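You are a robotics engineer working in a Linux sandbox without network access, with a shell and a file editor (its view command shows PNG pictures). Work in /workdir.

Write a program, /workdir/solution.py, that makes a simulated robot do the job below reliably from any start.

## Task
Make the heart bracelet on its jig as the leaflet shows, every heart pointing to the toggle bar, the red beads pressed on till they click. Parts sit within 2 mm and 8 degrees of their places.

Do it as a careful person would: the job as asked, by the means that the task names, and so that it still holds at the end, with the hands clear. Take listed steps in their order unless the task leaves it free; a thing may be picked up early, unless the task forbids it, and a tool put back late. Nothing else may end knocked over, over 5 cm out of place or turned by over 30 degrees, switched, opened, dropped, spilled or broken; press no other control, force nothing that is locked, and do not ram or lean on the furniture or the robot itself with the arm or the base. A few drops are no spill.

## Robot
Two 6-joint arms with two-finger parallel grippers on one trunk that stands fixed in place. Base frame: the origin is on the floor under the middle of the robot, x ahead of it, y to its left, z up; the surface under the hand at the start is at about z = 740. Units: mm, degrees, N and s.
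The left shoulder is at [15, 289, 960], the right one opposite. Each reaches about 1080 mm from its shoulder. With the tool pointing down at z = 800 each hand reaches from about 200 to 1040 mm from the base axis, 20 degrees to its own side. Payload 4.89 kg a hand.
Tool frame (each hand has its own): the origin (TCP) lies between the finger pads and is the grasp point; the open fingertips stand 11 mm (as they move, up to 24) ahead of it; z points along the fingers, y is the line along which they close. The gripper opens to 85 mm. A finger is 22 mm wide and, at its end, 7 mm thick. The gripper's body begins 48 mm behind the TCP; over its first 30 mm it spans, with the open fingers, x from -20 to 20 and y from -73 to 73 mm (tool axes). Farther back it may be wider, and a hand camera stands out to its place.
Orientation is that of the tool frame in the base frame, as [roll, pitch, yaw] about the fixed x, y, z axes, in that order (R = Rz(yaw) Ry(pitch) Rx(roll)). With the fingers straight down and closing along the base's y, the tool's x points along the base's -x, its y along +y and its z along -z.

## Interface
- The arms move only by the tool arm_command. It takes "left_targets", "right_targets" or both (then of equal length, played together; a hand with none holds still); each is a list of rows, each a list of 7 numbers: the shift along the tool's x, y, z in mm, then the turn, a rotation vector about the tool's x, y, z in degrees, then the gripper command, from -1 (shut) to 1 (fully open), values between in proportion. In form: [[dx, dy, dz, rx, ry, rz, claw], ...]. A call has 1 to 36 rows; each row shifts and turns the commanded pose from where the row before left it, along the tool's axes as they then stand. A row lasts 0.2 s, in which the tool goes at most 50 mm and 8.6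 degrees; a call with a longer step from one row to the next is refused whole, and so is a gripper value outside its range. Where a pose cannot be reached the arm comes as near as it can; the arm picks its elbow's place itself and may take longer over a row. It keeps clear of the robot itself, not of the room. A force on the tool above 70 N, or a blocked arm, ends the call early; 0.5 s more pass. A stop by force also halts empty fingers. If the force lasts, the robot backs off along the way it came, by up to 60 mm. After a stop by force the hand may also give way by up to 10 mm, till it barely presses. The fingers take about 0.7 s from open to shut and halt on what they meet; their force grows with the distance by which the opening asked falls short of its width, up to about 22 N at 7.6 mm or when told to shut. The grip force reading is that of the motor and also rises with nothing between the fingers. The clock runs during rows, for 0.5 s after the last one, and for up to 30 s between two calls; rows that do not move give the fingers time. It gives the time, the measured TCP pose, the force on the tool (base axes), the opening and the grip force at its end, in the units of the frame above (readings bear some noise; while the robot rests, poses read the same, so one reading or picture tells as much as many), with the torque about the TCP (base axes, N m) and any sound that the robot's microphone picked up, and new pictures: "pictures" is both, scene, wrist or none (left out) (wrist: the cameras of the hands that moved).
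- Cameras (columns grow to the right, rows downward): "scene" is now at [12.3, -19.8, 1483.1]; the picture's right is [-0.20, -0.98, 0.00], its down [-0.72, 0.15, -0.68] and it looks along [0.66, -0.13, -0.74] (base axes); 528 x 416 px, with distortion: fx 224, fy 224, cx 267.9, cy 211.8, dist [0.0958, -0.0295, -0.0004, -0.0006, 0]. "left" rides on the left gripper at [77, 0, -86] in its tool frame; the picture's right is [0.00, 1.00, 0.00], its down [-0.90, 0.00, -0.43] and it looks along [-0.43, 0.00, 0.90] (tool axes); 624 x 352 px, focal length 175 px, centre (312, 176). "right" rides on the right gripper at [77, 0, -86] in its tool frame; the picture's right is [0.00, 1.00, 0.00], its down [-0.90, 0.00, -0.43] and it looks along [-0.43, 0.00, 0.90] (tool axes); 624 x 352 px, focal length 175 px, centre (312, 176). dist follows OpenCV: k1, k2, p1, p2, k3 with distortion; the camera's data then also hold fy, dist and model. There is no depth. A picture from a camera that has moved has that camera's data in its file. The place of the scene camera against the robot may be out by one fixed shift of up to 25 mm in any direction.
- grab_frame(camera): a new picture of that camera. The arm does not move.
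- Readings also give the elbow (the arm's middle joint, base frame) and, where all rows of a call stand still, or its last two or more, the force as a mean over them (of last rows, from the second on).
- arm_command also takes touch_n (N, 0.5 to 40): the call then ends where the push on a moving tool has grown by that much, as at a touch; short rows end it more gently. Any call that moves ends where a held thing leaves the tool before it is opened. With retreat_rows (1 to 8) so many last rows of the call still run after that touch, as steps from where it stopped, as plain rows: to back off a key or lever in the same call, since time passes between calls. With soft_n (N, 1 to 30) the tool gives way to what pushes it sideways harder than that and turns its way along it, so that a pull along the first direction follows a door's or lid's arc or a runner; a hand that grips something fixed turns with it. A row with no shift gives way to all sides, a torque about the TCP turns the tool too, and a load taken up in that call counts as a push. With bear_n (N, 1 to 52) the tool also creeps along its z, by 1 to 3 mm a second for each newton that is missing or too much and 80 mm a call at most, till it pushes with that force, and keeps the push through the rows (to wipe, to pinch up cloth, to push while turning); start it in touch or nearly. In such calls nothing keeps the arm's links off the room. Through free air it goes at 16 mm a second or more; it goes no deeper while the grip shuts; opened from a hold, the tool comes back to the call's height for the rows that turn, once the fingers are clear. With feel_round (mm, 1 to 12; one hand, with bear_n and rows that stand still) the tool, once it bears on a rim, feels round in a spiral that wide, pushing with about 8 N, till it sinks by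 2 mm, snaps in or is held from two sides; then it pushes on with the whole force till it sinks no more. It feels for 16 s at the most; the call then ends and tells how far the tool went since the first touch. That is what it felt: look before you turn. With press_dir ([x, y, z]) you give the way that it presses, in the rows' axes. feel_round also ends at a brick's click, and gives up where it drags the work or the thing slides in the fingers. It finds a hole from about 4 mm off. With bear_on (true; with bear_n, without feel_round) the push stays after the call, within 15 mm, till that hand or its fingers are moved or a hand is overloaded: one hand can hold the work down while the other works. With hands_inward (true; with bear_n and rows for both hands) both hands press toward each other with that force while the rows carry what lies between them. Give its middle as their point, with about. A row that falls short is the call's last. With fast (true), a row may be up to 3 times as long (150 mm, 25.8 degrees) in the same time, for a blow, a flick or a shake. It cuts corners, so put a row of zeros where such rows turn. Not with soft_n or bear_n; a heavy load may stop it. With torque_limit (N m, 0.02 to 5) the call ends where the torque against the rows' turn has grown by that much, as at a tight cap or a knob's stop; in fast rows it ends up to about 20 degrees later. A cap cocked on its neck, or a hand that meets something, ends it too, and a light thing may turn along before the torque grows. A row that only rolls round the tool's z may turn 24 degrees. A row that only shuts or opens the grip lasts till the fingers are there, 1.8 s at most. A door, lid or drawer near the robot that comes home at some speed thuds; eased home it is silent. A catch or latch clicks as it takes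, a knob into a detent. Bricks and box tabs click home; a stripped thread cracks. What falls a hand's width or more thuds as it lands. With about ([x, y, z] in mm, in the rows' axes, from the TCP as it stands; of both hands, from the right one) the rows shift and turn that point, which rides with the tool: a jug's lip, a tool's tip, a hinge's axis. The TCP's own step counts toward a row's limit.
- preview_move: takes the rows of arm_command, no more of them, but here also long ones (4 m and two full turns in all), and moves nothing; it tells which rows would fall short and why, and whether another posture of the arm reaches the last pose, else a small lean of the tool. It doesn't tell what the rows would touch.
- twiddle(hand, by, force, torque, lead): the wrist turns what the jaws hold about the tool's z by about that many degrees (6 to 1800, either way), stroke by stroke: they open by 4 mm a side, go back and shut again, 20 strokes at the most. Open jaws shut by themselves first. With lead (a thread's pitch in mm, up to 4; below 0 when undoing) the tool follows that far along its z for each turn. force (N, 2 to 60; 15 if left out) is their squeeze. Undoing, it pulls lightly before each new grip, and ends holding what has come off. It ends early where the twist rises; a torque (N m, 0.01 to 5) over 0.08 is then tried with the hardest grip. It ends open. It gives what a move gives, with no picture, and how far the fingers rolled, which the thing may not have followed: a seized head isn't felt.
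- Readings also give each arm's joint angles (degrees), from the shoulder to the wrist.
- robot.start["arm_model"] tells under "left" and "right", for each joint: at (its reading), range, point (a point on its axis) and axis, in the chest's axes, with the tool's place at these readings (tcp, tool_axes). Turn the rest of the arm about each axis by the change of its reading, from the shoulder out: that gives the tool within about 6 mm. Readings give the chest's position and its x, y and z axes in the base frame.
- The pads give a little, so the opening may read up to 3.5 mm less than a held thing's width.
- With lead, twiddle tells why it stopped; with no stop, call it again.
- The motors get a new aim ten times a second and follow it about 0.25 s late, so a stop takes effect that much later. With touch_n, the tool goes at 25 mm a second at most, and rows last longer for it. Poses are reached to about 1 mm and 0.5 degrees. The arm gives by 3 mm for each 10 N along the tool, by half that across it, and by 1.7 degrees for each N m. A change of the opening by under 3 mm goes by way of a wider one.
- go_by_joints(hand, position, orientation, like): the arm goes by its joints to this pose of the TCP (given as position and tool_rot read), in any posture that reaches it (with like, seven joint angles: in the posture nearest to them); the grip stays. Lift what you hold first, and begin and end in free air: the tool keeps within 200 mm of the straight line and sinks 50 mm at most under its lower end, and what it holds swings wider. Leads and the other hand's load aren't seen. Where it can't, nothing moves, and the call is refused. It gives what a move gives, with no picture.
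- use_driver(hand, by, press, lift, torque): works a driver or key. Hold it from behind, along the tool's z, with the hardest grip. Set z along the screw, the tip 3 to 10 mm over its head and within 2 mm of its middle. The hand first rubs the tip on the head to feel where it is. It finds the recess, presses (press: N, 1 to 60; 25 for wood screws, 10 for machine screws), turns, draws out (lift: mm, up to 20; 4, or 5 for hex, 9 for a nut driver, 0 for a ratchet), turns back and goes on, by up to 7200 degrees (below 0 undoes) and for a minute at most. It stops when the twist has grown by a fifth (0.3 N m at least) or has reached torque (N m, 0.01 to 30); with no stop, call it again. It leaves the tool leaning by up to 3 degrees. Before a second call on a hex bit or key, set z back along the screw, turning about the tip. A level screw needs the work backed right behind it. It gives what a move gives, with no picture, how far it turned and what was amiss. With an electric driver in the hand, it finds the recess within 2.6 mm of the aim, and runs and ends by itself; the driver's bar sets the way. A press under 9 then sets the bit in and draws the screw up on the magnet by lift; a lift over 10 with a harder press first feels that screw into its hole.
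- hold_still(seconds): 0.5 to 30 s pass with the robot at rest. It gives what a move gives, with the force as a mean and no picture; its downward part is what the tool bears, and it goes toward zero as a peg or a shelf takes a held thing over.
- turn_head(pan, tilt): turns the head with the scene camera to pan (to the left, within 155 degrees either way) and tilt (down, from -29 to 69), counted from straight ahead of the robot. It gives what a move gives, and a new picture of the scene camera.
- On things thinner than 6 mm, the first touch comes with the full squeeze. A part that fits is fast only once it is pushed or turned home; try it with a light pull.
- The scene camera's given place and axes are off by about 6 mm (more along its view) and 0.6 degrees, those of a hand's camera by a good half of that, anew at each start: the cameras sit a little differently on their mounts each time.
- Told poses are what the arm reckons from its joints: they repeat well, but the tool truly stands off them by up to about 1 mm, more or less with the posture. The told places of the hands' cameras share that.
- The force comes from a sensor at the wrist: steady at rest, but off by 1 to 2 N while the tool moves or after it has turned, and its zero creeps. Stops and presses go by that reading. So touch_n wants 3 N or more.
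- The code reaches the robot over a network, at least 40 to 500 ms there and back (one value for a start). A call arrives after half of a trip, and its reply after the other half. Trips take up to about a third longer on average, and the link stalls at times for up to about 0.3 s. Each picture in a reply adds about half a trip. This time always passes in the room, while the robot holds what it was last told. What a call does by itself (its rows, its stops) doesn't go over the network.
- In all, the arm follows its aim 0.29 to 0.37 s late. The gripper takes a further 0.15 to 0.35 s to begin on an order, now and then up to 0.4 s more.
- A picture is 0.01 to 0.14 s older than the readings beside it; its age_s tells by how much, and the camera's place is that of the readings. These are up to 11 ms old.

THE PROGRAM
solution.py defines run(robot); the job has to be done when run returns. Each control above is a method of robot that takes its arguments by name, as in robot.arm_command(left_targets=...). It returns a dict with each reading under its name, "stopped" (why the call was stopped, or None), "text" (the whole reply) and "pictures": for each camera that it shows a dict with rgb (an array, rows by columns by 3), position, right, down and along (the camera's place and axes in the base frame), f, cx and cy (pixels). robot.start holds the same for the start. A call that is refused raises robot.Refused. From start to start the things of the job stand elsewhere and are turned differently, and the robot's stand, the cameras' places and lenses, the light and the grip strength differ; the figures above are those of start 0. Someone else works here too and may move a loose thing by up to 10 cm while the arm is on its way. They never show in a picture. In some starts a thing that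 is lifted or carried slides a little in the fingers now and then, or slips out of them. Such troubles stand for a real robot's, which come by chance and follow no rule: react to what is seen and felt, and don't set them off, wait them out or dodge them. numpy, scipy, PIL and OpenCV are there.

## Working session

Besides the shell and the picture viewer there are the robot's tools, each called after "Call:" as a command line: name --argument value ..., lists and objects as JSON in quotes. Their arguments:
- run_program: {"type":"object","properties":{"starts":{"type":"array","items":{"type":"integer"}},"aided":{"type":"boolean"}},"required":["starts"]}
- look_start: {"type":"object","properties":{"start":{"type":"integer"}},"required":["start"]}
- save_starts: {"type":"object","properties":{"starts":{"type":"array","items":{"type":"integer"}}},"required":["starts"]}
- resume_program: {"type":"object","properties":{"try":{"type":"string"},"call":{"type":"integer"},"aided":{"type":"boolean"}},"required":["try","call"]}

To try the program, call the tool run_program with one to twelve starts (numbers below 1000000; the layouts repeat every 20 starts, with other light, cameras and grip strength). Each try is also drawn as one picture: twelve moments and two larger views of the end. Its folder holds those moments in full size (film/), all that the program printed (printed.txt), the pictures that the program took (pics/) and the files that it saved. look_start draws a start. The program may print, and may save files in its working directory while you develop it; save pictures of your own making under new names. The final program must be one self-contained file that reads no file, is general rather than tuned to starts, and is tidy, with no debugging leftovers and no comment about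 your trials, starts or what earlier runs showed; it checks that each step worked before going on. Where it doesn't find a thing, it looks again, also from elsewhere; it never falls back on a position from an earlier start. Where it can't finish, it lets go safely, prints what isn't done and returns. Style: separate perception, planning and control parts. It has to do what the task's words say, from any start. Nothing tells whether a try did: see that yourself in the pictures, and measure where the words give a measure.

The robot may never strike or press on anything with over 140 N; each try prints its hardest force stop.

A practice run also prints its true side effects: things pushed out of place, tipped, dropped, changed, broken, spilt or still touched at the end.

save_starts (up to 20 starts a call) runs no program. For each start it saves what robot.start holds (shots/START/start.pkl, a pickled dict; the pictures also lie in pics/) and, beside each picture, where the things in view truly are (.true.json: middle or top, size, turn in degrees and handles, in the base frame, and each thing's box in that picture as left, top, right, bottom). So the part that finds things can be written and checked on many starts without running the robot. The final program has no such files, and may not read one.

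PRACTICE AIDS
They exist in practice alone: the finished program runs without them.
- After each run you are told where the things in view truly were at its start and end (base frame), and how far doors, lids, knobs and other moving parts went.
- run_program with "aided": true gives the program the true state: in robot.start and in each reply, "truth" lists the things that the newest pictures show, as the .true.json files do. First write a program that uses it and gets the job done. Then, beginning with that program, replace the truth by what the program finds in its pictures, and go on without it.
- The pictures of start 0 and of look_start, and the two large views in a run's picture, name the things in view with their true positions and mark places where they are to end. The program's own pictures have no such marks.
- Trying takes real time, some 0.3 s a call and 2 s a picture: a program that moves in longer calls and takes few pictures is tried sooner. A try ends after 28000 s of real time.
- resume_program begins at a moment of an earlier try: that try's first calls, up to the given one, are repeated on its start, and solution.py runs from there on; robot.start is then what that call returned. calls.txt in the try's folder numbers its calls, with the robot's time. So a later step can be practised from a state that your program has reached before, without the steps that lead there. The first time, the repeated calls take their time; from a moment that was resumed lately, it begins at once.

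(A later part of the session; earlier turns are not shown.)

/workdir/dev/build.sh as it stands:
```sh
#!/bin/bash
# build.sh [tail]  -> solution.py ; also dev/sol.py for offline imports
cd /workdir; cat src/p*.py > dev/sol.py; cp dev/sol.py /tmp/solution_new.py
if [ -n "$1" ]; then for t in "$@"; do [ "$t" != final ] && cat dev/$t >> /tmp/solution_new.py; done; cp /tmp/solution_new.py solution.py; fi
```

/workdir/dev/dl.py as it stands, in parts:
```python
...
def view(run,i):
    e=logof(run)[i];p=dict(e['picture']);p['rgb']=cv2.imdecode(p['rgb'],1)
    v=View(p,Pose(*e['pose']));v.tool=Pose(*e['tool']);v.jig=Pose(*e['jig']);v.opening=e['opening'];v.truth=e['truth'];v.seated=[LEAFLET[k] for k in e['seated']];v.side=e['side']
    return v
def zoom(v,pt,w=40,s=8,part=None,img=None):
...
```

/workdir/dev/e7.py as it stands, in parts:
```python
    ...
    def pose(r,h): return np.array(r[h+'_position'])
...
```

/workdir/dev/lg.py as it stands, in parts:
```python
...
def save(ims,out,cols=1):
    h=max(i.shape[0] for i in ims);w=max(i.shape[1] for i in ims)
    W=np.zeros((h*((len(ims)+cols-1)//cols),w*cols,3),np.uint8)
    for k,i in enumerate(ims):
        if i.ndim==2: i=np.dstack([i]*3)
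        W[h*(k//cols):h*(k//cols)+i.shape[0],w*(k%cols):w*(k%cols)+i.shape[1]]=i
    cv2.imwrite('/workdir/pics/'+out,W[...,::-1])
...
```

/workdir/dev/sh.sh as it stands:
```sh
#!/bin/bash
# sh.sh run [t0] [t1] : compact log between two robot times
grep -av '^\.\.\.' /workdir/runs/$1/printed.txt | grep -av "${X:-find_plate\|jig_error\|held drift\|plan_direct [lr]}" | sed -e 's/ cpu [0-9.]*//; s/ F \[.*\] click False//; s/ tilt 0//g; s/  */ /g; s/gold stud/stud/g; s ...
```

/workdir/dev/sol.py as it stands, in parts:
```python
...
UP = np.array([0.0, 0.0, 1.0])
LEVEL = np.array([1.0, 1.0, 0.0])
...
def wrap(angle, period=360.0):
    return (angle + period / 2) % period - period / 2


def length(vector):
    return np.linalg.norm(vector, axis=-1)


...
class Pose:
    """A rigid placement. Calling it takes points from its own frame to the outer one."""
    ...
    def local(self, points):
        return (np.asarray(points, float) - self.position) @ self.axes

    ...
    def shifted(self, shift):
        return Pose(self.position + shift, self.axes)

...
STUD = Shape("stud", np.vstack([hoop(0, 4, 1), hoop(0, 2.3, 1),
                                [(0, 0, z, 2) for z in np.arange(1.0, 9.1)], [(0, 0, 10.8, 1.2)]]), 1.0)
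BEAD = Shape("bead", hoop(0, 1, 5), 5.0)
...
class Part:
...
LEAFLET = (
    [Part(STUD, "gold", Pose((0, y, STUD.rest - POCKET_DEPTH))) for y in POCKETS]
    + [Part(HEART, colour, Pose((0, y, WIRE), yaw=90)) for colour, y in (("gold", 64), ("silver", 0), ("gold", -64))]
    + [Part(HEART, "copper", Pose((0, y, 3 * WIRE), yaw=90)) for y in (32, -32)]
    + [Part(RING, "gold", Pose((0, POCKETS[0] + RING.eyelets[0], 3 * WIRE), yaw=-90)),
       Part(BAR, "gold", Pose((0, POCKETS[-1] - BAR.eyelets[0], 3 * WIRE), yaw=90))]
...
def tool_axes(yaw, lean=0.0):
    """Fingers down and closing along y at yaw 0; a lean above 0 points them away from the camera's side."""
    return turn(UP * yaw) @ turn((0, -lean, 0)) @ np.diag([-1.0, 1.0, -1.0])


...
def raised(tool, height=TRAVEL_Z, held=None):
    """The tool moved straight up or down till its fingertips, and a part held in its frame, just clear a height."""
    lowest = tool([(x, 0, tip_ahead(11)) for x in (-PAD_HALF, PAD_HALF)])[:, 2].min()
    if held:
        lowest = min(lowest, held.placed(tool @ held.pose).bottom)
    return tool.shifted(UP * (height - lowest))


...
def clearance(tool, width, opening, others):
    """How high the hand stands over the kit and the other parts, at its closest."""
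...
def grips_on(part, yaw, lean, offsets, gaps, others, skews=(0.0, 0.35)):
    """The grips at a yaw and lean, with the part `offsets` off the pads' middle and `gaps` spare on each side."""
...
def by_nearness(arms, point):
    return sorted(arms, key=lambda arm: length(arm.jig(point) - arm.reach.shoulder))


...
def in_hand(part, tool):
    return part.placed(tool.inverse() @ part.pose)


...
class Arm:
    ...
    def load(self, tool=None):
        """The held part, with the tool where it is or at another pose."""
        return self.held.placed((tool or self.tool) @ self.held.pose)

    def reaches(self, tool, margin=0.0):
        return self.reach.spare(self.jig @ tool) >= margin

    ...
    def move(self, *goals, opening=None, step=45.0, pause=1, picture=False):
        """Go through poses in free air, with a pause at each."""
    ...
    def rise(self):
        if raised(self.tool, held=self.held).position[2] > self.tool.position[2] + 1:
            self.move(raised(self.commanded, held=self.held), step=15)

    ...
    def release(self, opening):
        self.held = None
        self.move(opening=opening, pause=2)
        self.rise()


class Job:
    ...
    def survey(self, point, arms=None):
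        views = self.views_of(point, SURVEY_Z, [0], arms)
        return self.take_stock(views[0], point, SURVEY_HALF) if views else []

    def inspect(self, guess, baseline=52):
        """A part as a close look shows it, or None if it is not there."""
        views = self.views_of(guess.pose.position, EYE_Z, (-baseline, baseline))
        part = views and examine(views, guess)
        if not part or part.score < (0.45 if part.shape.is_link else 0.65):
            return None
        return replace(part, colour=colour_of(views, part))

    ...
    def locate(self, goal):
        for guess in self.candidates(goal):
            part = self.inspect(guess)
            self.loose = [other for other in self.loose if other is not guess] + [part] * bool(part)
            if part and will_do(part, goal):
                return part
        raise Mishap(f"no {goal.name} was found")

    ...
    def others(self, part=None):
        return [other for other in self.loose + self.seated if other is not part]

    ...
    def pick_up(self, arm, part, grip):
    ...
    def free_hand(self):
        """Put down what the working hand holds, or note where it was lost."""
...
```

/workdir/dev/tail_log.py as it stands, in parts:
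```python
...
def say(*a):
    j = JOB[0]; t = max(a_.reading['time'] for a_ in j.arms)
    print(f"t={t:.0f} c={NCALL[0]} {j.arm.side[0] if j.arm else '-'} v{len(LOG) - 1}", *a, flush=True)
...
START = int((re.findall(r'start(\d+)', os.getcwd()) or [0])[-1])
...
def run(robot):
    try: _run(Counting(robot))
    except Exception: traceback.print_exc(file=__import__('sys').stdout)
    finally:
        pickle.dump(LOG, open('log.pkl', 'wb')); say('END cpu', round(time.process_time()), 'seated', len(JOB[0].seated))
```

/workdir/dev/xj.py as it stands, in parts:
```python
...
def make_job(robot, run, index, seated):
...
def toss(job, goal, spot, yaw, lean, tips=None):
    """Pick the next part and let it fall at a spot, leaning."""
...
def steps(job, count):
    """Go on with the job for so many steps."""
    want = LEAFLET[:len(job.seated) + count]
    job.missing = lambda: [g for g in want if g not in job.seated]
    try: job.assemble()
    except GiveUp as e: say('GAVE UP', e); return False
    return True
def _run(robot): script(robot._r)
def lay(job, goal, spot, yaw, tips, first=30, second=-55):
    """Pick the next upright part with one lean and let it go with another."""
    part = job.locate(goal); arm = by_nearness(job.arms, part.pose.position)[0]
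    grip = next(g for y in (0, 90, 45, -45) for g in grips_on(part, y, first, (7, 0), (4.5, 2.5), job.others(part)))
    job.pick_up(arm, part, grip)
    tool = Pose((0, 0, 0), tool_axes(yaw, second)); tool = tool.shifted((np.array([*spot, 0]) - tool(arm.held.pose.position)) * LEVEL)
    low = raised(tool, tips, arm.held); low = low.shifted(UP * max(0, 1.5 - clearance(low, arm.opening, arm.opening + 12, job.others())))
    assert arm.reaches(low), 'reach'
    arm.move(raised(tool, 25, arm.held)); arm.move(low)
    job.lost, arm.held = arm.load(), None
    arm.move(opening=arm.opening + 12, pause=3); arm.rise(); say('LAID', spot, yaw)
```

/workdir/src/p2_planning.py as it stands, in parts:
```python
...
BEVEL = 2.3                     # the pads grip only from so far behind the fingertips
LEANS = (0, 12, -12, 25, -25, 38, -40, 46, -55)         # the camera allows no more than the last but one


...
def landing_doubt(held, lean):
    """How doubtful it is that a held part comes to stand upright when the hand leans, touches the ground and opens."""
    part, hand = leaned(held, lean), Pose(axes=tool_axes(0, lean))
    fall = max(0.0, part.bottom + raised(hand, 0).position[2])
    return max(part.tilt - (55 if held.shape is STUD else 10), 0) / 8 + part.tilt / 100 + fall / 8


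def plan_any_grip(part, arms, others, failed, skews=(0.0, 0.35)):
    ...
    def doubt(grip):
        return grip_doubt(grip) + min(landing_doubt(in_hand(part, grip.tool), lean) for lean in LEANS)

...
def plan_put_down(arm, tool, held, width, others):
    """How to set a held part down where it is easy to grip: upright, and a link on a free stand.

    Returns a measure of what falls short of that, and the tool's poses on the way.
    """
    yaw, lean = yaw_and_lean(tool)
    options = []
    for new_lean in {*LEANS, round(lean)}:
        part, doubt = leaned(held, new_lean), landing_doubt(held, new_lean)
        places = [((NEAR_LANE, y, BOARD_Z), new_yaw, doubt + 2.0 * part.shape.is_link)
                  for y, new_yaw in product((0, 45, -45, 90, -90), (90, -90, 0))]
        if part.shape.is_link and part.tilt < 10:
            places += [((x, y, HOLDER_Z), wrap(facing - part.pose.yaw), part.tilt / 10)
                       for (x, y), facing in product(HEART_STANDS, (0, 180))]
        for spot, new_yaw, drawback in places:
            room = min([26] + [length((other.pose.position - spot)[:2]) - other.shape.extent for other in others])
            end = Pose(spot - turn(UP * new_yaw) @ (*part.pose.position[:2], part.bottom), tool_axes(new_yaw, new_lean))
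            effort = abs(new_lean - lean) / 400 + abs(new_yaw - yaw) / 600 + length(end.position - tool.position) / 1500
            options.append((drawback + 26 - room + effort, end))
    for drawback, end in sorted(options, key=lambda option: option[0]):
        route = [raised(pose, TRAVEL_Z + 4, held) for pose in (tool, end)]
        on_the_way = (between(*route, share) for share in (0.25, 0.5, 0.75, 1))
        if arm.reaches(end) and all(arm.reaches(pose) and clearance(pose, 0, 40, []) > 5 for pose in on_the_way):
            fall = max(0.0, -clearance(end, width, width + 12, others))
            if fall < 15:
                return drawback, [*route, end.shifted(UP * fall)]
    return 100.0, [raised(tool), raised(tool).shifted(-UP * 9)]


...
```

Call:
resume_program --try "019_start23" --call 36 --aided true

```text
start 23: the program ran to its end; ended at 166 s after 38 calls; force stops 0; side effects: none; picture: runs/022_start23/film.png
truly, at the start (base frame, mm): gold heart link middle [715.0, 305.0, 762.0], turned -180.0 degrees; copper heart link middle [715.0, 245.0, 762.0], turned -180.0 degrees; silver heart link middle [715.0, 185.0, 762.0], turned -180.0 degrees; copper heart link middle [635.0, 275.0, 762.0], turned -180.0 degrees; gold heart link middle [635.0, 215.0, 762.0], turned -180.0 degrees; toggle bar middle [637.0, 155.0, 762.0], turned -180.0 degrees; toggle ring middle [635.0, 335.0, 762.0], turned 180.0 degrees; cap bead middle [715.0, -140.0, 766.0], turned -90.0 degrees; cap bead middle [715.0, -184.0, 766.0], turned -33.0 degrees; cap bead middle [715.0, -212.0, 766.0], turned -90.0 degrees; cap bead middle [715.0, -248.0, 766.0], turned -90.0 degrees; cap bead middle [715.0, -320.0, 766.0], turned -90.0 degrees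; bracelet jig middle [690.0, 20.0, 765.0], turned -90.0 degrees; work board middle [700.0, 20.0, 750.0], turned -90.0 degrees
truly, at the end (base frame, mm): link stud middle [690.0, 100.0, 783.0], turned -90.0 degrees; link stud middle [635.0, -176.0, 765.0], turned -90.0 degrees; link stud middle [635.0, -212.0, 765.0], turned -90.0 degrees; link stud middle [635.0, -248.0, 765.0], turned -90.0 degrees; link stud middle [635.0, -284.0, 765.0], turned -90.0 degrees; link stud middle [635.0, -320.0, 765.0], turned -90.0 degrees; gold heart link middle [715.0, 305.0, 762.0], turned 180.0 degrees; copper heart link middle [715.0, 245.0, 762.0], turned -180.0 degrees; silver heart link middle [715.0, 185.0, 762.0], turned -180.0 degrees; copper heart link middle [635.0, 275.0, 762.0], turned 180.0 degrees; gold heart link middle [635.0, 215.0, 762.0], turned 180.0 degrees; toggle bar middle [637.0, 155.0, 762.0], turned -180.0 degrees; toggle ring middle [635.0, 335.0, 762.0], turned 180.0 degrees; cap bead middle [715.0, -140.0, 766.0], turned -90.0 degrees; cap bead middle [715.0, -184.0, 766.0], turned -33.0 degrees; cap bead middle [715.0, -212.0, 766.0], turned -90.0 degrees
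 time.process_time(); r = old(*a, **k); after(r, time.process_time() - t, *a, **k); return r
                                 ~~~^^^^^^^^^
  File "solution.py", line 1340, in put_down
    arm.move(*route, step=25)
    ~~~~~~~~^^^^^^^^^^^^^^^^^
  File "solution.py", line 1055, in move
    stopped = self.send(rows[first:first + MOST_ROWS], pictures="wrist" if picture and last else "none")
  File "solution.py", line 1039, in send
    raise Mishap(f"the {self.dropped.name} slipped out of the fingers")
<run_path>.Mishap: the gold stud slipped out of the fingers
.............................................................................................................................................................................................................................................................................................................................................................................................................................................................................................................................................................................................................................................................................................................................................................................................................................................................................................................................................................................................................................................................................................................................................................................................................................................................................................................................................................................................................................................................................................................................................................................................................................................................................................................................................................................................................................................................................................................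...............................................................
t=166 c=38 r v10 END cpu 2 seated 1
```

```bash
cd /workdir; W=220 dev/sh.sh 022_start23 | grep -av "plan_direct None" | head -22; grep -a "cap bead" -o runs/019_start23/printed.txt | head -1; grep -a "examine .red" runs/019_start23/printed.txt | cut -c1-200
```

```text
t=94 r v1 examine [stud -55.0,-160.0,-19.0 yaw 0.0 s1.00] -> [stud -55.1,-160.1,-19.0 yaw 1.0 s0.92] truth [ -54.9 -159.7 -14.1] yaw -90.0
t=100 r v1 lower to 9.9 left 0.23 stop=False xy [ -58.95 -159.93 10.13]
t=104 r v1 no toss
t=111 r v1 lower to -4.9 left 5.34 stop=True xy [-94.97 -90.07 -28.66]
t=115 r v1 PUT DOWN [stud -95.0,-90.1,-28.7 yaw 1.0 s0.92] [-0. 30.]
t=117 r v2 spot [-95. -90.] [gol stud -56,-230,-17 0.92] [gol stud -56,-195,-17 0.91] [gol stud -95,-90,-29 0.83]
t=122 r v4 examine [stud -95.1,-90.1,-29.0 yaw -6.0 s0.83] -> [stud -95.0,-90.1,-29.0 yaw -5.1 s0.89] truth [-94.9 -89.8 -24. ] yaw -90.0
t=127 r v4 lower to -0.9 left -0.02 stop=False xy [-88.74 -90.16 -0.93]
t=142 r v6 lower to 23.1 left 3.33 stop=True xy [-0.02 79.73 -1.69]
t=149 r v8 examine [stud 0.0,80.0,-1.0 yaw 0.0 s1.00] -> [stud 0.0,79.7,-1.0 yaw -3.8 s0.92] truth [-0.2 80.4 4.1] yaw -90.0
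t=153 r v10 examine [stud -55.9,-194.6,-17.0 yaw -3.0 s0.91] -> [stud -54.9,-195.8,-19.0 yaw -5.8 s0.93] truth [ -54.8 -195.7 -14.1] yaw -90.0
t=160 r v10 lower to 9.9 left -0.09 stop=False xy [ -59.11 -195.93 9.81]
t=163 r v10 no toss
Traceback (most recent call last):
 File "solution.py", line 1604, in script
 try: lay(job, goal, spot, yaw, tips); break
 ~~~^^^^^^^^^^^^^^^^^^^^^^^^^^^^
 File "solution.py", line 1595, in lay
 assert arm.reaches(low), 'reach'
 ~~~~~~~~~~~^^^^^
AssertionError: reach

t=1067 c=521 r v145 examine [red bead 24.7,-159.9,-13.0 yaw 0.2 tilt 0 s0.88] -> [red bead 24.6,-159.8,-13.0 yaw -3.1 tilt 0 s0.88] truth [  25.1 -159.6  -13.1] yaw -90.0 tilt 0 cpu 0.0
t=1106 c=543 r v149 examine [red bead 24.7,-203.7,-13.0 yaw 0.2 tilt 0 s0.91] -> [red bead 24.7,-203.6,-13.0 yaw 5.4 tilt 0 s0.86] truth [  25.2 -203.6  -13.1] yaw -33.0 tilt 0 cpu 0.0
t=1149 c=567 r v153 examine [red bead 24.8,-231.7,-13.0 yaw -2.3 tilt 0 s0.91] -> [red bead 24.7,-231.4,-13.0 yaw 0.2 tilt 0 s0.87] truth [  25.2 -231.6  -13.1] yaw -90.0 tilt 0 cpu 0.0
t=1191 c=591 r v157 examine [red bead 24.8,-267.6,-13.0 yaw 0.9 tilt 0 s0.91] -> [red bead 24.8,-267.6,-13.0 yaw 2.2 tilt 0 s0.88] truth [-0.1 17.3  9. ] yaw -90.0 tilt 0 cpu 0.0
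t=1231 c=613 r v161 examine [red bead 24.7,-303.3,-13.0 yaw 0.6 tilt 0 s0.91] -> [red bead 24.8,-303.6,-13.0 yaw 6.9 tilt 0 s0.87] truth [-0.1 17.3  9. ] yaw -90.0 tilt 0 cpu 0.0
t=1274 c=637 r v165 examine [red bead 24.6,-338.9,-13.0 yaw -0.4 tilt 0 s0.91] -> [red bead 25.1,-340.0,-13.0 yaw 5.2 tilt 0 s0.88] truth [-0.1 17.3  9. ] yaw -90.0 tilt 0 cpu 0.0
t=1306 c=654 r v168 examine [red bead -94.6,-89.9,-25.0 yaw 5.2 tilt 0 s0.88] -> [red bead -94.6,-90.1,-25.0 yaw 0.3 tilt 0 s0.87] truth [-0.1 17.3  9. ] yaw -90.0 tilt 0 cpu 0.0
```

```bash
cd /workdir; python3 - <<'E'
s=open('dev/xj.py').read()
a=s.index('def lay(')
s=s[:a]+'''def lay(job, goal, spot, yaw, tips):
    """Pick the next upright part with one lean and let it go with another."""
    part = job.locate(goal)
    def plans():
        for arm, (first, second, turn_) in product(by_nearness(job.arms, part.pose.position), ((30, -55, 0), (-38, 46, 180))):
            for y in (0, 90, -90, 45, -45):
                for grip in grips_on(part, y, first, (6 * np.sign(first), 0), (4.5, 2.5), job.others(part)):
                    held = in_hand(part, grip.tool)
                    tool = Pose((0, 0, 0), tool_axes(wrap(yaw + turn_), second)); tool = tool.shifted((np.array([*spot, 0]) - tool(held.pose.position)) * LEVEL)
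                    low = raised(tool, tips, held); low = low.shifted(UP * max(0, 1.5 - clearance(low, grip.width, grip.width + 12, job.others(part))))
                    if grip.bite > 3 and all(arm.reaches(t, 10) for t in (grip.tool, raised(grip.tool), low, raised(low, 25, held))): yield arm, grip, low
    arm, grip, low = next(plans())
    job.pick_up(arm, part, grip)
    arm.move(raised(low, 25, arm.held)); arm.move(low)
    job.lost, arm.held = arm.load(), None
    arm.move(opening=arm.opening + 12, pause=3); arm.rise(); say('LAID', spot, yaw)
def lay_all(job, plan):
    for spot, yaw, tips in plan:
        goal = LEAFLET[len(job.seated)]
        for _ in range(3):
            try: job.free_hand(); lay(job, goal, spot, yaw, tips); break
            except Mishap as m: say('toss failed', m)
            except StopIteration: say('no toss'); break
        if not steps(job, 1): break
'''
open('dev/xj.py','w').write(s)
E
cat > dev/x2.py <<'E'
def script(robot):
    job = make_job(robot, f'019_start{START}', 15, 0)
    lay_all(job, (((-22, -30), -70, -14), ((-45, -40), 10, -28), ((-18, 30), -130, -14), ((-70, -235), 60, -28), ((-44, -160), 170, -16), ((1, -60), 90, 1)))
E
dev/build.sh tail_log.py xj.py x2.py
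```

```text
(no output)
```

Call:
resume_program --try "019_start23" --call 36 --aided true

```text
start 23: the program ran to its end; ended at 642 s after 268 calls; force stops 0; side effects: none; picture: runs/023_start23/film.png
truly, at the start (base frame, mm): gold heart link middle [715.0, 305.0, 762.0], turned -180.0 degrees; copper heart link middle [715.0, 245.0, 762.0], turned -180.0 degrees; silver heart link middle [715.0, 185.0, 762.0], turned -180.0 degrees; copper heart link middle [635.0, 275.0, 762.0], turned -180.0 degrees; gold heart link middle [635.0, 215.0, 762.0], turned -180.0 degrees; toggle bar middle [637.0, 155.0, 762.0], turned -180.0 degrees; toggle ring middle [635.0, 335.0, 762.0], turned 180.0 degrees; cap bead middle [715.0, -140.0, 766.0], turned -90.0 degrees; cap bead middle [715.0, -184.0, 766.0], turned -33.0 degrees; cap bead middle [715.0, -212.0, 766.0], turned -90.0 degrees; cap bead middle [715.0, -248.0, 766.0], turned -90.0 degrees; cap bead middle [715.0, -320.0, 766.0], turned -90.0 degrees; bracelet jig middle [690.0, 20.0, 765.0], turned -90.0 degrees; work board middle [700.0, 20.0, 750.0], turned -90.0 degrees
truly, at the end (base frame, mm): link stud middle [690.0, 100.0, 783.0], turned -161.0 degrees; link stud middle [690.0, 68.0, 783.0], turned -90.0 degrees; link stud middle [690.0, 36.0, 783.0], turned -170.0 degrees; link stud middle [690.0, 4.0, 783.0], turned -31.0 degrees; link stud middle [690.0, -28.0, 783.0], turned 31.0 degrees; link stud middle [690.0, -60.0, 783.0], turned 165.0 degrees; gold heart link middle [715.0, 305.0, 762.0], turned -180.0 degrees; copper heart link middle [715.0, 245.0, 762.0], turned -180.0 degrees; silver heart link middle [715.0, 185.0, 762.0], turned 180.0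 degrees; copper heart link middle [635.0, 275.0, 762.0], turned 180.0 degrees; gold heart link middle [635.0, 215.0, 762.0], turned -180.0 degrees; toggle bar middle [637.0, 155.0, 762.0], turned -180.0 degrees; cap bead middle [715.0, -140.0, 766.0], turned -90.0 degrees; cap bead middle [715.0, -184.0, 766.0], turned -33.0 degrees; cap bead middle [715.0, -212.0, 766.0], turned -90.0 degrees; cap bead middle [715.0, -248.0, 766.0], turned -90.0 degrees
 tilt 0
t=547 c=221 r v55   lower to 23.1 left 3.32 stop=True xy [ -0.38 -47.8   -1.67] F [-0.2, -0.4, 0.7] click False
t=554 c=225 r v57 examine [gold stud 0.0,-48.0,-1.0 yaw 0.0 tilt 0 s1.00] -> [gold stud -0.3,-48.0,-1.0 yaw -0.7 tilt 0 s0.93] truth [  0.  -47.6   4. ] yaw 31.0 tilt 0 cpu 0.0
t=558 c=227 r v59 examine [gold stud -55.5,-338.7,-17.0 yaw 4.5 tilt 0 s0.92] -> [gold stud -54.8,-339.9,-19.0 yaw -0.1 tilt 0 s0.92] truth [ -54.6 -339.7  -14.2] yaw -90.0 tilt 0 cpu 0.0
t=565 c=230 r v59   lower to 8.5 left 0.39 stop=False xy [ -46.72 -339.81    8.92] F [-0.3, -0.4, 0.5] click False
t=578 c=236 r v59 LAID (1, -60) 90
t=582 c=237 r v60 spot [  1. -60.] cpu 0.8 [red bead 25,-203,-13 0.89] [red bead 25,-159,-13 0.89] [gol stud 0,-65,1 0.92]
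t=586 c=239 r v62 examine [gold stud 0.3,-65.5,1.0 yaw 5.5 tilt 0 s0.92] -> [gold stud 0.1,-65.3,1.0 yaw 9.5 tilt 0 s0.92] truth [  0.  -64.7   6. ] yaw 165.0 tilt 0 cpu 0.0
t=586 c=239 r v62 plan_direct None cpu 0.0
t=586 c=239 r v62 plan_any_grip right [  0.09 -65.27  29.09] [-0.  0.] w4.0 o13.0 bite 3.8 ov 11.0 floor False cpu 1.9
t=594 c=242 r v62   lower to 29.1 left -0.30 stop=False xy [  0.42 -65.16  28.79] F [-0.1, 0.3, 0.3] click False
t=604 c=247 r v62   lower to -5.5 left 5.10 stop=True xy [-95.24 -44.92 -28.89] F [0.0, 0.1, 0.7] click False
t=608 c=249 r v62 PUT DOWN [gold stud -95.2,-44.9,-28.9 yaw 9.5 tilt 0 s0.92] [-0. -0.]
t=609 c=250 r v63 spot [-95. -45.] cpu 0.7 [gol stud -95,-45,-29 0.82]
t=613 c=252 r v65 examine [gold stud -95.3,-45.2,-29.0 yaw -1.5 tilt 0 s0.82] -> [gold stud -95.4,-45.1,-29.0 yaw -3.0 tilt 0 s0.90] truth [-95.  -44.8 -24. ] yaw 164.0 tilt 0 cpu 0.0
t=613 c=252 r v65 plan_direct right [-89.39 -45.08  -0.91] [-0.  0.] w4.0 o13.0 bite 3.8 ov 5.0 floor False cpu 0.0
t=619 c=255 r v65   lower to -0.9 left -0.19 stop=False xy [-89.4  -45.26  -1.1 ] F [0.0, 0.1, 0.5] click False
t=626 c=259 r v66   held drift 0.43 d=[ 0.28 -0.32] dyaw -4.3 s0.92 at [-101.   -79.6   16.8] o=4.1 truth [-101.   -79.8   22. ] yaw 164.0 tilt 1
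t=632 c=263 r v67   held drift 0.18 d=[ 0.09 -0.15] dyaw -2.6 s0.92 at [  0.  -80.    5.8] o=4.1 truth [  0.  -79.7  12. ] yaw 165.0 tilt 1
t=634 c=264 r v67   lower to 23.1 left 3.68 stop=True xy [ -0.16 -79.95  -1.32] F [-0.3, -0.1, 0.8] click False
t=642 c=268 r v69 examine [gold stud 0.0,-80.0,-1.0 yaw 0.0 tilt 0 s1.00] -> [gold stud 0.1,-80.0,-1.0 yaw 1.5 tilt 0 s0.92] truth [  0.  -79.6   4. ] yaw 165.0 tilt 0 cpu 0.1
t=642 c=268 r v69 END cpu 30 seated 6
```

```bash
cd /workdir; sed -i "s/pickle.dump(LOG, open('log.pkl', 'wb')); say/pickle.dump(LOG, open('log.pkl', 'wb')); print('.' * 1900); say/" dev/tail_log.py; W=200 dev/sh.sh 023_start23 | grep -a "LAID\|toss\|Trying\|any_grip\|PUT\|tilt [1-9][0-9]\|spot" | cut -c1-200
```

```text
t=117 r v1 LAID (-22, -30) -70
t=121 r v2 spot [-22. -30.] [bead 24,-159,-13 0.89] [gol stud -24,-25,-15 0.89]
t=166 r v10 no toss
t=230 r v18 LAID (-18, 30) -130
t=233 r v19 spot [-17. 30.] [sil eart 25,165,-17 0.84] [gol bar -53,134,-17 0.89] [gol stud -17,20,-11 0.81]
t=238 r v21 examine [stud -16.6,19.9,-11.0 yaw 44.5 tilt 108 s0.81] -> [stud -16.7,20.0,-11.3 yaw 46.0 tilt 113 s0.85] truth [-20.1 17.3 -13. ] yaw 13.0 tilt 108
t=238 r v21 plan_any_grip left [-25.69 15.6 8. ] [26. 0.] w9.6 o13.6 bite 3.8 ov 2.1 floor True
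t=275 l v21 PUT DOWN [stud -94.8,0.1,-25.6 yaw 166.6 tilt 61 s0.85] [ 0. -55.]
t=278 l v22 spot [-95. 0.] [gol bar -53,135,-17 0.89] [gol stud -91,1,-29 0.82]
t=339 r v30 LAID (-70, -235) 60
t=342 r v31 spot [ -70. -235.] [gol stud -55,-303,-17 0.93] [gol stud -55,-339,-17 0.92] [gol stud -72,-237,-29 0.87]
t=408 r v39 LAID (-44, -160) 170
t=410 r v40 spot [ -43. -161.] [bead 24,-232,-13 0.90] [bead 24,-204,-13 0.90] [bead 24,-303,-13 0.90] [bead 24,-160,-13 0.90] [bead 24,-267,-13 0.89] [gol stud -26,-165,-25 0.80]
t=414 r v42 examine [stud -25.8,-165.3,-25.0 yaw 166.8 tilt 108 s0.80] -> [stud -26.0,-165.2,-25.4 yaw 160.2 tilt 109 s0.83] truth [ -21.8 -165.7 -26.1] yaw -124.0 tilt 108
t=414 r v42 plan_any_grip right [ -17.75 -167.29 -5.34] [-14. 0.] w10.0 o19.0 bite 3.8 ov 2.5 floor True
t=449 r v42 PUT DOWN [stud -94.7,-89.9,-25.3 yaw 4.4 tilt 63 s0.83] [-0. 46.]
t=452 r v43 spot [-95. -90.] [gol stud -92,-88,-25 0.83]
t=456 r v45 examine [stud -91.7,-87.8,-25.0 yaw 176.1 tilt 108 s0.83] -> [stud -91.9,-87.5,-25.3 yaw 169.1 tilt 108 s0.83] truth [-87.9 -87.7 -26. ] yaw -107.0 tilt 108
t=456 r v45 plan_any_grip right [-85.53 -87.76 -4.47] [ -2. -40.] w10.0 o19.0 bite 3.8 ov 2.5 floor True
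Trying again: the stud slipped out of the fingers
t=478 r v48 spot [-92. -87.] [gol stud -72,-87,-25 0.77]
t=483 r v50 examine [stud -72.3,-87.0,-25.0 yaw 6.4 tilt 108 s0.77] -> [stud -72.6,-87.0,-24.7 yaw 2.2 tilt 110 s0.82] truth [-76.9 -87.7 -26. ] yaw -100.0 tilt 108
t=483 r v50 plan_any_grip right [-81.06 -87.88 -4.59] [6. 0.] w10.0 o19.0 bite 3.8 ov 2.4 floor False
t=511 r v50 PUT DOWN [stud -95.0,-89.8,-25.3 yaw -88.0 tilt 56 s0.82] [ 90. -55.]
t=515 r v51 spot [-95. -90.] [gol stud -95,-86,-29 0.82]
t=578 r v59 LAID (1, -60) 90
t=582 r v60 spot [ 1. -60.] [bead 25,-203,-13 0.89] [bead 25,-159,-13 0.89] [gol stud 0,-65,1 0.92]
t=586 r v62 plan_any_grip right [ 0.09 -65.27 29.09] [-0. 0.] w4.0 o13.0 bite 3.8 ov 11.0 floor False
t=608 r v62 PUT DOWN [stud -95.2,-44.9,-28.9 yaw 9.5 s0.92] [-0. -0.]
t=609 r v63 spot [-95. -45.] [gol stud -95,-45,-29 0.82]
```

```bash
cd /workdir; python3 - <<'E'
def sub(path, old, new):
    s=open(path).read(); assert s.count(old)==1,(path,old,s.count(old)); open(path,'w').write(s.replace(old,new))
P='src/p2_planning.py'
sub(P,'''LEANS = (0, 12, -12, 25, -25, 38, -40, 46, -55)         # the camera allows no more than the last but one
''','''LEANS = (0, 12, -12, 25, -25, 38, -40, 46, -55)         # on its side, the hand's camera allows no more than 46
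RELEASE_LEANS = (*LEANS, -62)
''')
sub(P,"(55 if held.shape is STUD else 10)","(48 if held.shape is STUD else 10)")
sub(P,"lean) for lean in LEANS)","lean) for lean in RELEASE_LEANS)")
sub(P,"{*LEANS, round(lean)}","{*RELEASE_LEANS, round(lean)}")
E
cat > dev/x2.py <<'E'
def script(robot):
    job = make_job(robot, f'019_start{START}', 113, 13)
    job.loose = [p for p in job.loose]
    for k, (spot, yaw, lean, tips) in enumerate((((-95, -200), 0, 0, 21), ((-95, -140), 90, -25, 21), ((-95, -80), 90, -55, -25), ((-95, -10), 90, -55, 21), ((-22, -40), 0, 0, 21), ((-62, -240), 0, 0, 21))):
        try:
            part = job.inspect(Part(BEAD, 'red', Pose((25, -160 - 36 * k, -13))))
            job.loose = [p for p in job.loose if length(p.pose.position - part.pose.position) > 5]
            job.locate = lambda g: part
            toss(job, LEAFLET[13], spot, yaw, lean, tips)
        except Mishap as m: say('toss failed', m); job.arm.held = None; job.arm.release(30)
        for p in job.survey(np.array([*spot, -18])):
            if p.shape is BEAD: job.inspect(p)
        print([(t['name'], job.arm.jig.local(t['centre']).round(), t['tilt']) for t in job.arm.reading['truth'] if 'bead' in t['name']])
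E
dev/build.sh tail_log.py xj.py x2.py
```

```text
(no output)
```

Call:
resume_program --try "019_start21" --call 366 --aided true

```text
start 21: the program ran to its end; ended at 828 s after 2 calls; force stops 1, the hardest at 70 N; side effects: hb jig was pushed out of place; picture: runs/024_start21/film.png
truly, at the start (base frame, mm): gold heart link middle [665.0, 355.0, 762.0], turned -180.0 degrees; copper heart link middle [665.0, 295.0, 762.0], turned -180.0 degrees; silver heart link middle [665.0, 235.0, 762.0], turned -180.0 degrees; copper heart link middle [585.0, 325.0, 762.0], turned -180.0 degrees; gold heart link middle [585.0, 265.0, 762.0], turned -180.0 degrees; toggle bar middle [587.0, 205.0, 762.0], turned -180.0 degrees; toggle ring middle [585.0, 385.0, 762.0], turned 180.0 degrees; cap bead middle [665.0, -90.0, 766.0], turned -90.0 degrees; cap bead middle [665.0, -126.0, 766.0], turned -90.0 degrees; cap bead middle [665.0, -162.0, 766.0], turned -90.0 degrees; cap bead middle [665.0, -198.0, 766.0], turned -90.0 degrees; cap bead middle [665.0, -234.0, 766.0], turned -90.0 degrees; cap bead middle [665.0, -270.0, 766.0], turned -90.0 degrees; bracelet jig middle [640.0, 70.0, 765.0], turned -90.0 degrees; work board middle [650.0, 70.0, 750.0], turned -90.0 degrees; leaflet middle [920.0, 70.0, 873.0], turned -90.0 degrees
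truly, at the end (base frame, mm): link stud middle [511.0, -147.0, 755.0], turned -85.0 degrees; gold heart link middle [620.0, 78.0, 757.0], turned -173.0 degrees; copper heart link middle [627.0, 17.0, 758.0], turned -173.0 degrees; silver heart link middle [631.0, -43.0, 758.0], turned -178.0 degrees; copper heart link middle [547.0, 37.0, 760.0], turned -157.0 degrees; gold heart link middle [549.0, -28.0, 762.0], turned -178.0 degrees; leaflet middle [920.0, 70.0, 873.0], turned -90.0 degrees; work board middle [627.0, -222.0, 750.0], turned -86.0 degrees; bracelet jig middle [576.0, -261.0, 765.0], turned -62.0 degrees; teal t-shirt middle [487.0, -720.0, 762.0], its own corners (two of the hem, then the upper outer ends) [[436.0, -743.0, 743.0], [491.0, -714.0, 742.0], [519.0, -782.0, 741.0], [443.0, -605.0, 741.0]], the middle of its top edge [532.0, -685.0, 742.0], 22% lying open
8 -446.5  -12.5] yaw -86.0 tilt 0 cpu 0.0
Traceback (most recent call last):
  File "solution.py", line 1547, in run
    try: _run(Counting(robot))
         ~~~~^^^^^^^^^^^^^^^^^
  File "solution.py", line 1588, in _run
    def _run(robot): script(robot._r)
                     ~~~~~~^^^^^^^^^^
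  File "solution.py", line 1619, in script
    job.loose = [p for p in job.loose if length(p.pose.position - part.pose.position) > 5]
                                                                  ^^^^^^^^^
AttributeError: 'NoneType' object has no attribute 'pose'
............................................................................................................................................................................................................................................................................................................................................................................................................................................................................................................................................................................................................................................................................................................................................................................................................................................................................................................................................................................................................................................................................................................................................................................................................................................................................................................................................................................................................................................................................................................................................................................................................................................................................................................................................................................................................................................................................................................................................................................
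t=828 c=2 l v1 END cpu 1 seated 13
```

```bash
cd /workdir; grep -av '^\.\.\.' runs/024_start21/printed.txt | head -5 | cut -c1-250; tail -4 runs/024_start21/calls.txt; grep -a "c=36[0-9] \|c=37[0-9] " runs/019_start21/printed.txt | cut -c1-200; python3 - <<'E'
import pickle
L=pickle.load(open('/workdir/runs/019_start21/log.pkl','rb'))
for i in range(108,116): print(i,L[i]['side'],L[i]['time'],L[i]['tool'][0].round(),L[i]['jig'][0].round())
L=pickle.load(open('/workdir/runs/024_start21/log.pkl','rb'))
for e in L: print(e['side'],e['time'],e['tool'][0].round(),e['jig'][0].round())
E
```

```text
t=828 c=2 l v1 examine [red bead 25.0,-160.0,-13.0 yaw 0.0 tilt 0 s1.00] -> [red bead 25.0,-160.0,-13.0 yaw 0.0 tilt 0 s0.00] truth [  15.8 -446.5  -12.5] yaw -86.0 tilt 0 cpu 0.0
Traceback (most recent call last):
  File "solution.py", line 1547, in run
    try: _run(Counting(robot))
         ~~~~^^^^^^^^^^^^^^^^^
365 822.3 s arm_command
366 824.3 s arm_command
367 825.8 s arm_command
368 827.8 s arm_command
t=738 c=360 l v109   held drift 0.03 d=[-0.04 -0.03] dyaw -0.4 s0.65 at [ -0.2 -87.2   4.2] o=24.0 truth [ -0.3 -86.6   4.2] yaw -89.0 tilt 0
t=748 c=364 l v111 examine [gold toggle bar 0.0,-87.0,3.3 yaw 90.0 tilt 0 s1.00] -> [gold toggle bar -0.3,-87.2,3.3 yaw 90.7 tilt 0 s0.79] truth [  0.7 -86.6   3.2] yaw -90.0 tilt 0 cpu 0.1
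t=751 c=366 l v113 examine [red bead 24.3,-160.2,-13.0 yaw 1.5 tilt 0 s0.93] -> [red bead 25.3,-159.6,-13.0 yaw 1.1 tilt 0 s0.88] truth [  26.  -159.5  -12.8] yaw -90.0 tilt 0 cpu 0.0
t=751 c=366 l v113 plan_direct right [  28.28 -159.59    7.6 ] [-0.  0.] w12.0 o21.0 bite 3.4 ov 8.0 floor False cpu 0.0
t=775 c=377 r v113   lower to 7.6 left -0.14 stop=False xy [  28.25 -159.92    7.46] F [0.2, 0.1, -0.4] click False
108 left 734.8 [ -0. -97.  33.] [640.  70. 779.]
109 left 738.5 [ -0. -97.  23.] [640.  70. 779.]
110 left 745.7 [  58. -140.   52.] [640.  70. 779.]
111 left 747.6 [ 58. -36.  52.] [640.  70. 779.]
112 left 749.4 [  80. -109.   52.] [640.  70. 779.]
113 left 751.4 [  79. -213.   52.] [640.  70. 779.]
114 right 784.2 [-94.  80.  44.] [640.  70. 779.]
115 right 791.6 [ 3. 80. 39.] [640.  70. 779.]
left 825.8 [  81. -212.   51.] [640.  70. 779.]
left 827.8 [  81. -108.   52.] [640.  70. 779.]
```

View /workdir/runs/024_start21/film.png

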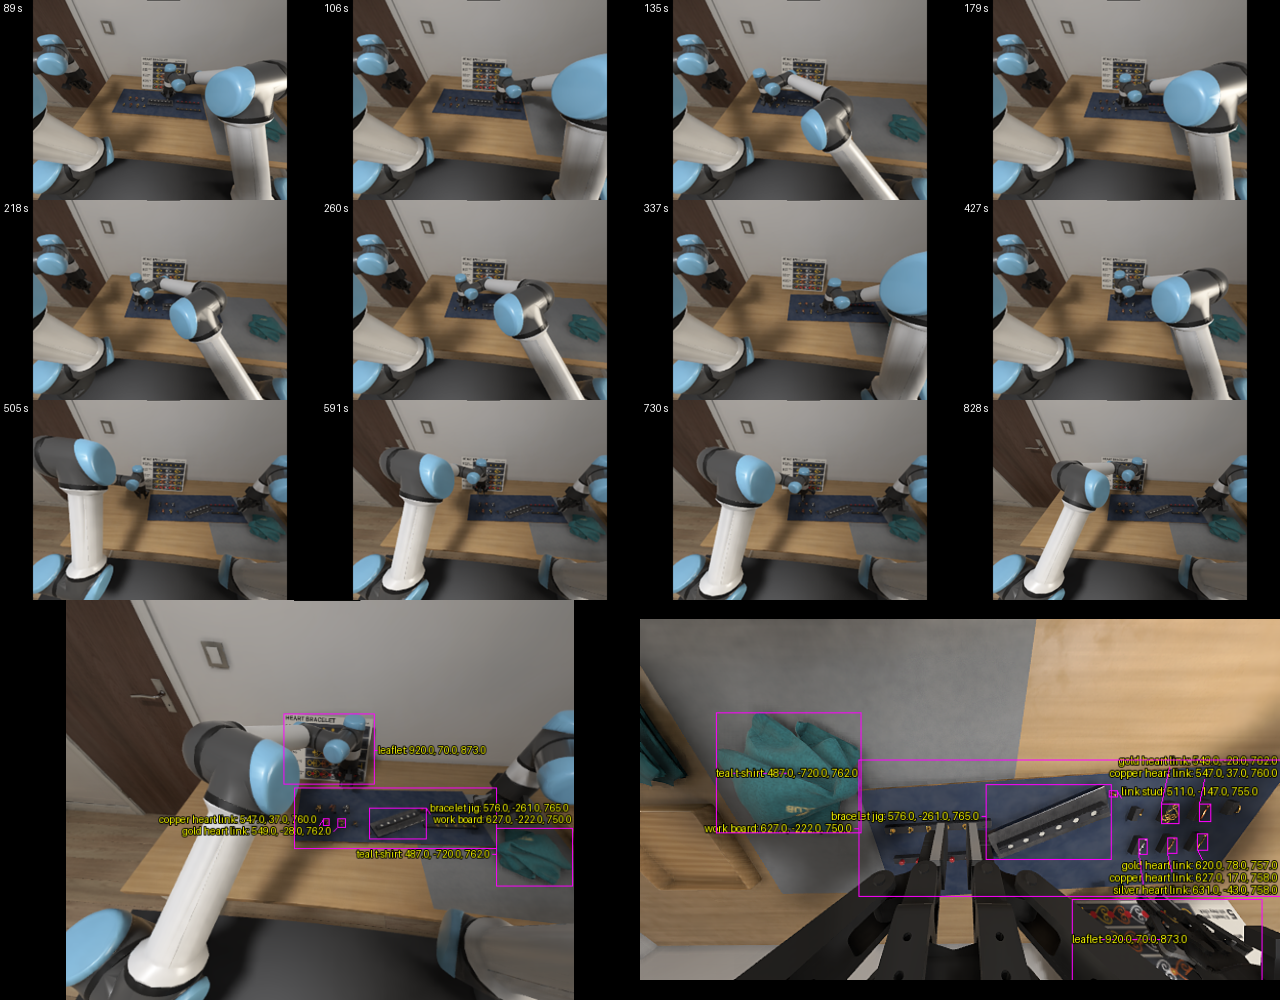

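```bash
cd /workdir; grep -ac "Trying" runs/019_start*/printed.txt; sed -i 's/, 113, 13)/, 114, 13)/; s/(-95, -80), 90, -55, -25/(-95, -80), 90, -55, -20/' dev/x2.py; dev/build.sh tail_log.py xj.py x2.py
```

```text
runs/019_start0/printed.txt:1
runs/019_start21/printed.txt:2
runs/019_start23/printed.txt:4
runs/019_start30/printed.txt:2
```

Call:
resume_program --try "019_start0" --call 386 --aided true

```text
start 0: the program ran to its end; ended at 946 s after 96 calls; force stops 0; side effects: none; picture: runs/025_start0/film.png
truly, at the start (base frame, mm): gold heart link middle [815.0, 155.0, 762.0], turned -180.0 degrees; copper heart link middle [815.0, 95.0, 762.0], turned -180.0 degrees; silver heart link middle [815.0, 35.0, 762.0], turned -180.0 degrees; copper heart link middle [735.0, 125.0, 762.0], turned -180.0 degrees; gold heart link middle [735.0, 65.0, 762.0], turned -180.0 degrees; toggle bar middle [737.0, 5.0, 762.0], turned -180.0 degrees; toggle ring middle [735.0, 185.0, 762.0], turned 180.0 degrees; bracelet jig middle [790.0, -130.0, 765.0], turned -90.0 degrees; work board middle [800.0, -130.0, 750.0], turned -90.0 degrees
truly, at the end (base frame, mm): link stud middle [829.0, -161.0, 783.0], turned -83.0 degrees; link stud middle [829.0, -193.0, 783.0], turned -79.0 degrees; link stud middle [692.0, -228.0, 755.0], turned -90.0 degrees; gold heart link middle [830.0, -45.0, 780.0], turned -162.0 degrees; copper heart link middle [737.0, 66.0, 764.0], turned 174.0 degrees; silver heart link middle [851.0, -114.0, 764.0], turned -118.0 degrees; copper heart link middle [737.0, 126.0, 762.0], turned -180.0 degrees; gold heart link middle [736.0, 65.0, 762.0], turned -180.0 degrees; toggle bar middle [781.0, -207.0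, 750.0], turned -135.0 degrees; cap bead middle [695.0, -330.0, 754.0], turned -89.0 degrees; cap bead middle [694.0, -292.0, 754.0], turned -5.0 degrees; cap bead middle [693.0, -196.0, 754.0], turned 20.0 degrees; cap bead middle [768.0, -170.0, 754.0], turned -90.0 degrees; cap bead middle [712.0, -371.0, 754.0], turned -121.0 degrees; work board middle [802.0, -129.0, 750.0], turned -90.0 degrees; bracelet jig middle [829.0, -112.0, 765.0], turned -90.0 degrees
ot [ -62 -240] cpu 1.9 [red bead -97,-162,-25 0.88] [red bead -95,-200,-25 0.88] [red bead -78,-242,-25 0.86] [gol stud -98,-99,-29 0.84]
t=946 c=96 r v29 examine [red bead -77.5,-241.9,-25.0 yaw 1.3 tilt 0 s0.86] -> [red bead -77.5,-241.6,-25.0 yaw 4.9 tilt 0 s0.86] truth [ -78.  -241.3  -25.1] yaw -121.0 tilt 180 cpu 0.0
[('cap bead', array([ -95., -200.,  -25.]), 0), ('cap bead', array([ -96., -162.,  -25.]), 180), ('cap bead', array([-97., -66., -25.]), 180), ('cap bead', array([-22., -40., -25.]), 0), ('cap bead', array([ -78., -241.,  -25.]), 180)]
........................................................................................................................................................................................................................................................................................................................................................................................................................................................................................................................................................................................................................................................................................................................................................................................................................................................................................................................................................................................................................................................................................................................................................................................................................................................................................................................................................................................................................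....................................................................................................................................................................................................................................................................................................................................................................................................................................................................................................................................................
t=946 c=96 r v29 END cpu 13 seated 13
```

```bash
cd /workdir; W=200 dev/sh.sh 025_start0 | grep -av "lower to\|^\[" | cut -c1-190; grep -a "^\[" runs/025_start0/printed.txt | sed "s/'cap bead', array//g" | cut -c1-250
```

```text
t=774 r v1 examine [bead 25.0,-160.0,-13.0 yaw 0.0 s1.00] -> [bead 27.5,-159.7,-13.0 yaw 8.1 s0.87] truth [ 28.1 -160.4 -13. ] yaw -90.0
t=797 r v1 TOSSED (-95, -200) 0 0 truth [ -95. -200.3 -25.1] yaw -89.0
t=798 r v2 spot [ -95 -200] [gol bar -15,-86,-15 0.89] [bead -95,-200,-25 0.88] [gol stud -97,-98,-29 0.89]
t=804 r v4 examine [bead -94.8,-200.1,-25.0 yaw 0.6 s0.88] -> [bead -95.1,-199.9,-25.0 yaw 2.2 s0.85] truth [ -95. -200.3 -25.1] yaw -89.0
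t=807 r v6 examine [bead 25.0,-196.0,-13.0 yaw 0.0 s1.00] -> [bead 27.5,-195.7,-13.0 yaw 2.2 s0.87] truth [ 28. -196.4 -13.1] yaw -90.0
t=825 r v6 TOSSED (-95, -140) 90 -25 truth [ -95.9 -162.3 -25. ] yaw -5.0 tilt 180
t=828 r v7 spot [ -95 -140] [gol bar -16,-81,-15 0.84] [bead -95,-200,-25 0.88] [bead -96,-162,-25 0.86] [gol stud -98,-98,-29 0.91]
t=833 r v9 examine [bead -96.0,-162.4,-25.0 yaw 0.8 s0.86] -> [bead -96.3,-162.4,-25.0 yaw 6.9 s0.84] truth [ -95.9 -162.3 -25. ] yaw -5.0 tilt 180
t=836 r v11 examine [bead 25.0,-232.0,-13.0 yaw 0.0 s1.00] -> [bead 27.5,-231.9,-13.0 yaw 0.2 s0.88] truth [ 28. -232.4 -13.1] yaw -90.0
t=859 r v11 TOSSED (-95, -80) 90 -55 truth [-96.9 -66.3 -25. ] yaw 20.0 tilt 180
t=864 r v12 spot [-95 -80] [gol bar -16,-77,-15 0.84] [bead -95,-199,-25 0.88] [bead -97,-163,-25 0.88] [bead -96,-66,-25 0.87] [gol stud -98,-98,-29 0.90]
t=869 r v14 examine [bead -96.3,-66.3,-25.0 yaw 1.2 s0.87] -> [bead -96.6,-66.2,-25.0 yaw 9.9 s0.86] truth [-96.9 -66.3 -25. ] yaw 20.0 tilt 180
t=873 r v16 examine [bead 25.0,-268.0,-13.0 yaw 0.0 s1.00] -> [bead 27.5,-267.6,-13.0 yaw 4.1 s0.86] truth [ 28. -268.4 -13.1] yaw -90.0
t=888 r v16 TOSSED (-95, -10) 90 -55 truth [-115.8 10.7 -23.9] yaw -111.0 tilt 90
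t=892 r v17 spot [-95 -10] [gol bar -16,-71,-15 0.83] [bead -96,-67,-25 0.89] [bead -96,-163,-25 0.87] [bead -116,11,-25 0.85] [gol stud -98,-98,-29 0.91]
t=897 r v19 examine [bead -116.4,11.1,-25.0 yaw 1.2 s0.85] -> [bead -116.2,11.2,-25.0 yaw -7.6 s0.81] truth [-115.8 10.7 -23.9] yaw -111.0 tilt 90
t=902 r v21 examine [bead 25.0,-304.0,-13.0 yaw 0.0 s1.00] -> [bead 27.6,-303.7,-13.0 yaw -7.6 s0.87] truth [ 28. -304.4 -13.1] yaw -90.0
t=916 r v21 TOSSED (-22, -40) 0 0 truth [-96.9 -66.3 -25. ] yaw 20.0 tilt 180
t=917 r v22 spot [-22 -40] [gol bar -11,-74,-15 0.79] [gol bar 59,48,-29 0.79] [gol bar 59,-68,-29 0.75] [gol ring 62,-29,-29 0.60] [bead -117,11,-25 0.88] [bead -23,-40,-11 0.84] [bead -97,
t=922 r v24 examine [bead -23.2,-40.4,-11.0 yaw 0.5 s0.84] -> [bead -21.6,-40.0,-25.7 yaw 6.7 s0.87] truth [-21.9 -40.4 -25. ] yaw -90.0
t=926 r v26 examine [bead 25.0,-340.0,-13.0 yaw 0.0 s1.00] -> [bead 27.7,-339.6,-13.0 yaw 4.0 s0.86] truth [ 27.9 -340.4 -13.1] yaw -90.0
t=940 r v26 TOSSED (-62, -240) 0 0 truth [ -95. -200.3 -25.1] yaw -89.0
t=941 r v27 spot [ -62 -240] [bead -97,-162,-25 0.88] [bead -95,-200,-25 0.88] [bead -78,-242,-25 0.86] [gol stud -98,-99,-29 0.84]
t=946 r v29 examine [bead -77.5,-241.9,-25.0 yaw 1.3 s0.86] -> [bead -77.5,-241.6,-25.0 yaw 4.9 s0.86] truth [ -78. -241.3 -25.1] yaw -121.0 tilt 180
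t=946 r v29 END seated 13
[(([ -95., -200.,  -25.]), 0), (([  28., -232.,  -13.]), 0), (([  28., -268.,  -13.]), 0), (([  28., -340.,  -13.]), 0)]
[(([ -95., -200.,  -25.]), 0), (([ -96., -162.,  -25.]), 180), (([  28., -232.,  -13.]), 0), (([  28., -304.,  -13.]), 0)]
[(([ -95., -200.,  -25.]), 0), (([ -96., -162.,  -25.]), 180), (([-97., -66., -25.]), 180), (([  28., -268.,  -13.]), 0), (([  28., -304.,  -13.]), 0), (([  28., -340.,  -13.]), 0)]
[(([ -95., -200.,  -25.]), 0), (([ -96., -162.,  -25.]), 180), (([-97., -66., -25.]), 180), (([-116.,   11.,  -24.]), 90), (([  28., -304.,  -13.]), 0)]
[(([ -95., -200.,  -25.]), 0), (([ -96., -162.,  -25.]), 180), (([-97., -66., -25.]), 180), (([-22., -40., -25.]), 0)]
[(([ -95., -200.,  -25.]), 0), (([ -96., -162.,  -25.]), 180), (([-97., -66., -25.]), 180), (([-22., -40., -25.]), 0), (([ -78., -241.,  -25.]), 180)]
```

```bash
cd /workdir; cat > /tmp/a.py <<'E'
import sys; sys.path.insert(0,'/workdir/dev')
from dl import *
R='025_start0'; ims=[]
for i,p in ((3,(-95,-200,-25)),(4,(-95,-200,-25)),(8,(-96,-162,-25)),(9,(-96,-162,-25)),(13,(-97,-66,-25)),(14,(-97,-66,-25)),(18,(-116,11,-24)),(19,(-116,11,-24)),(23,(-22,-40,-25)),(24,(-22,-40,-25)),(28,(-78,-241,-25)),(29,(-78,-241,-25))):
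    ims.append(zoom(view(R,i),p,w=26,s=8))
lg.save(ims,'b.png',6)
E
python3 /tmp/a.py
```

```text
(no output)
```

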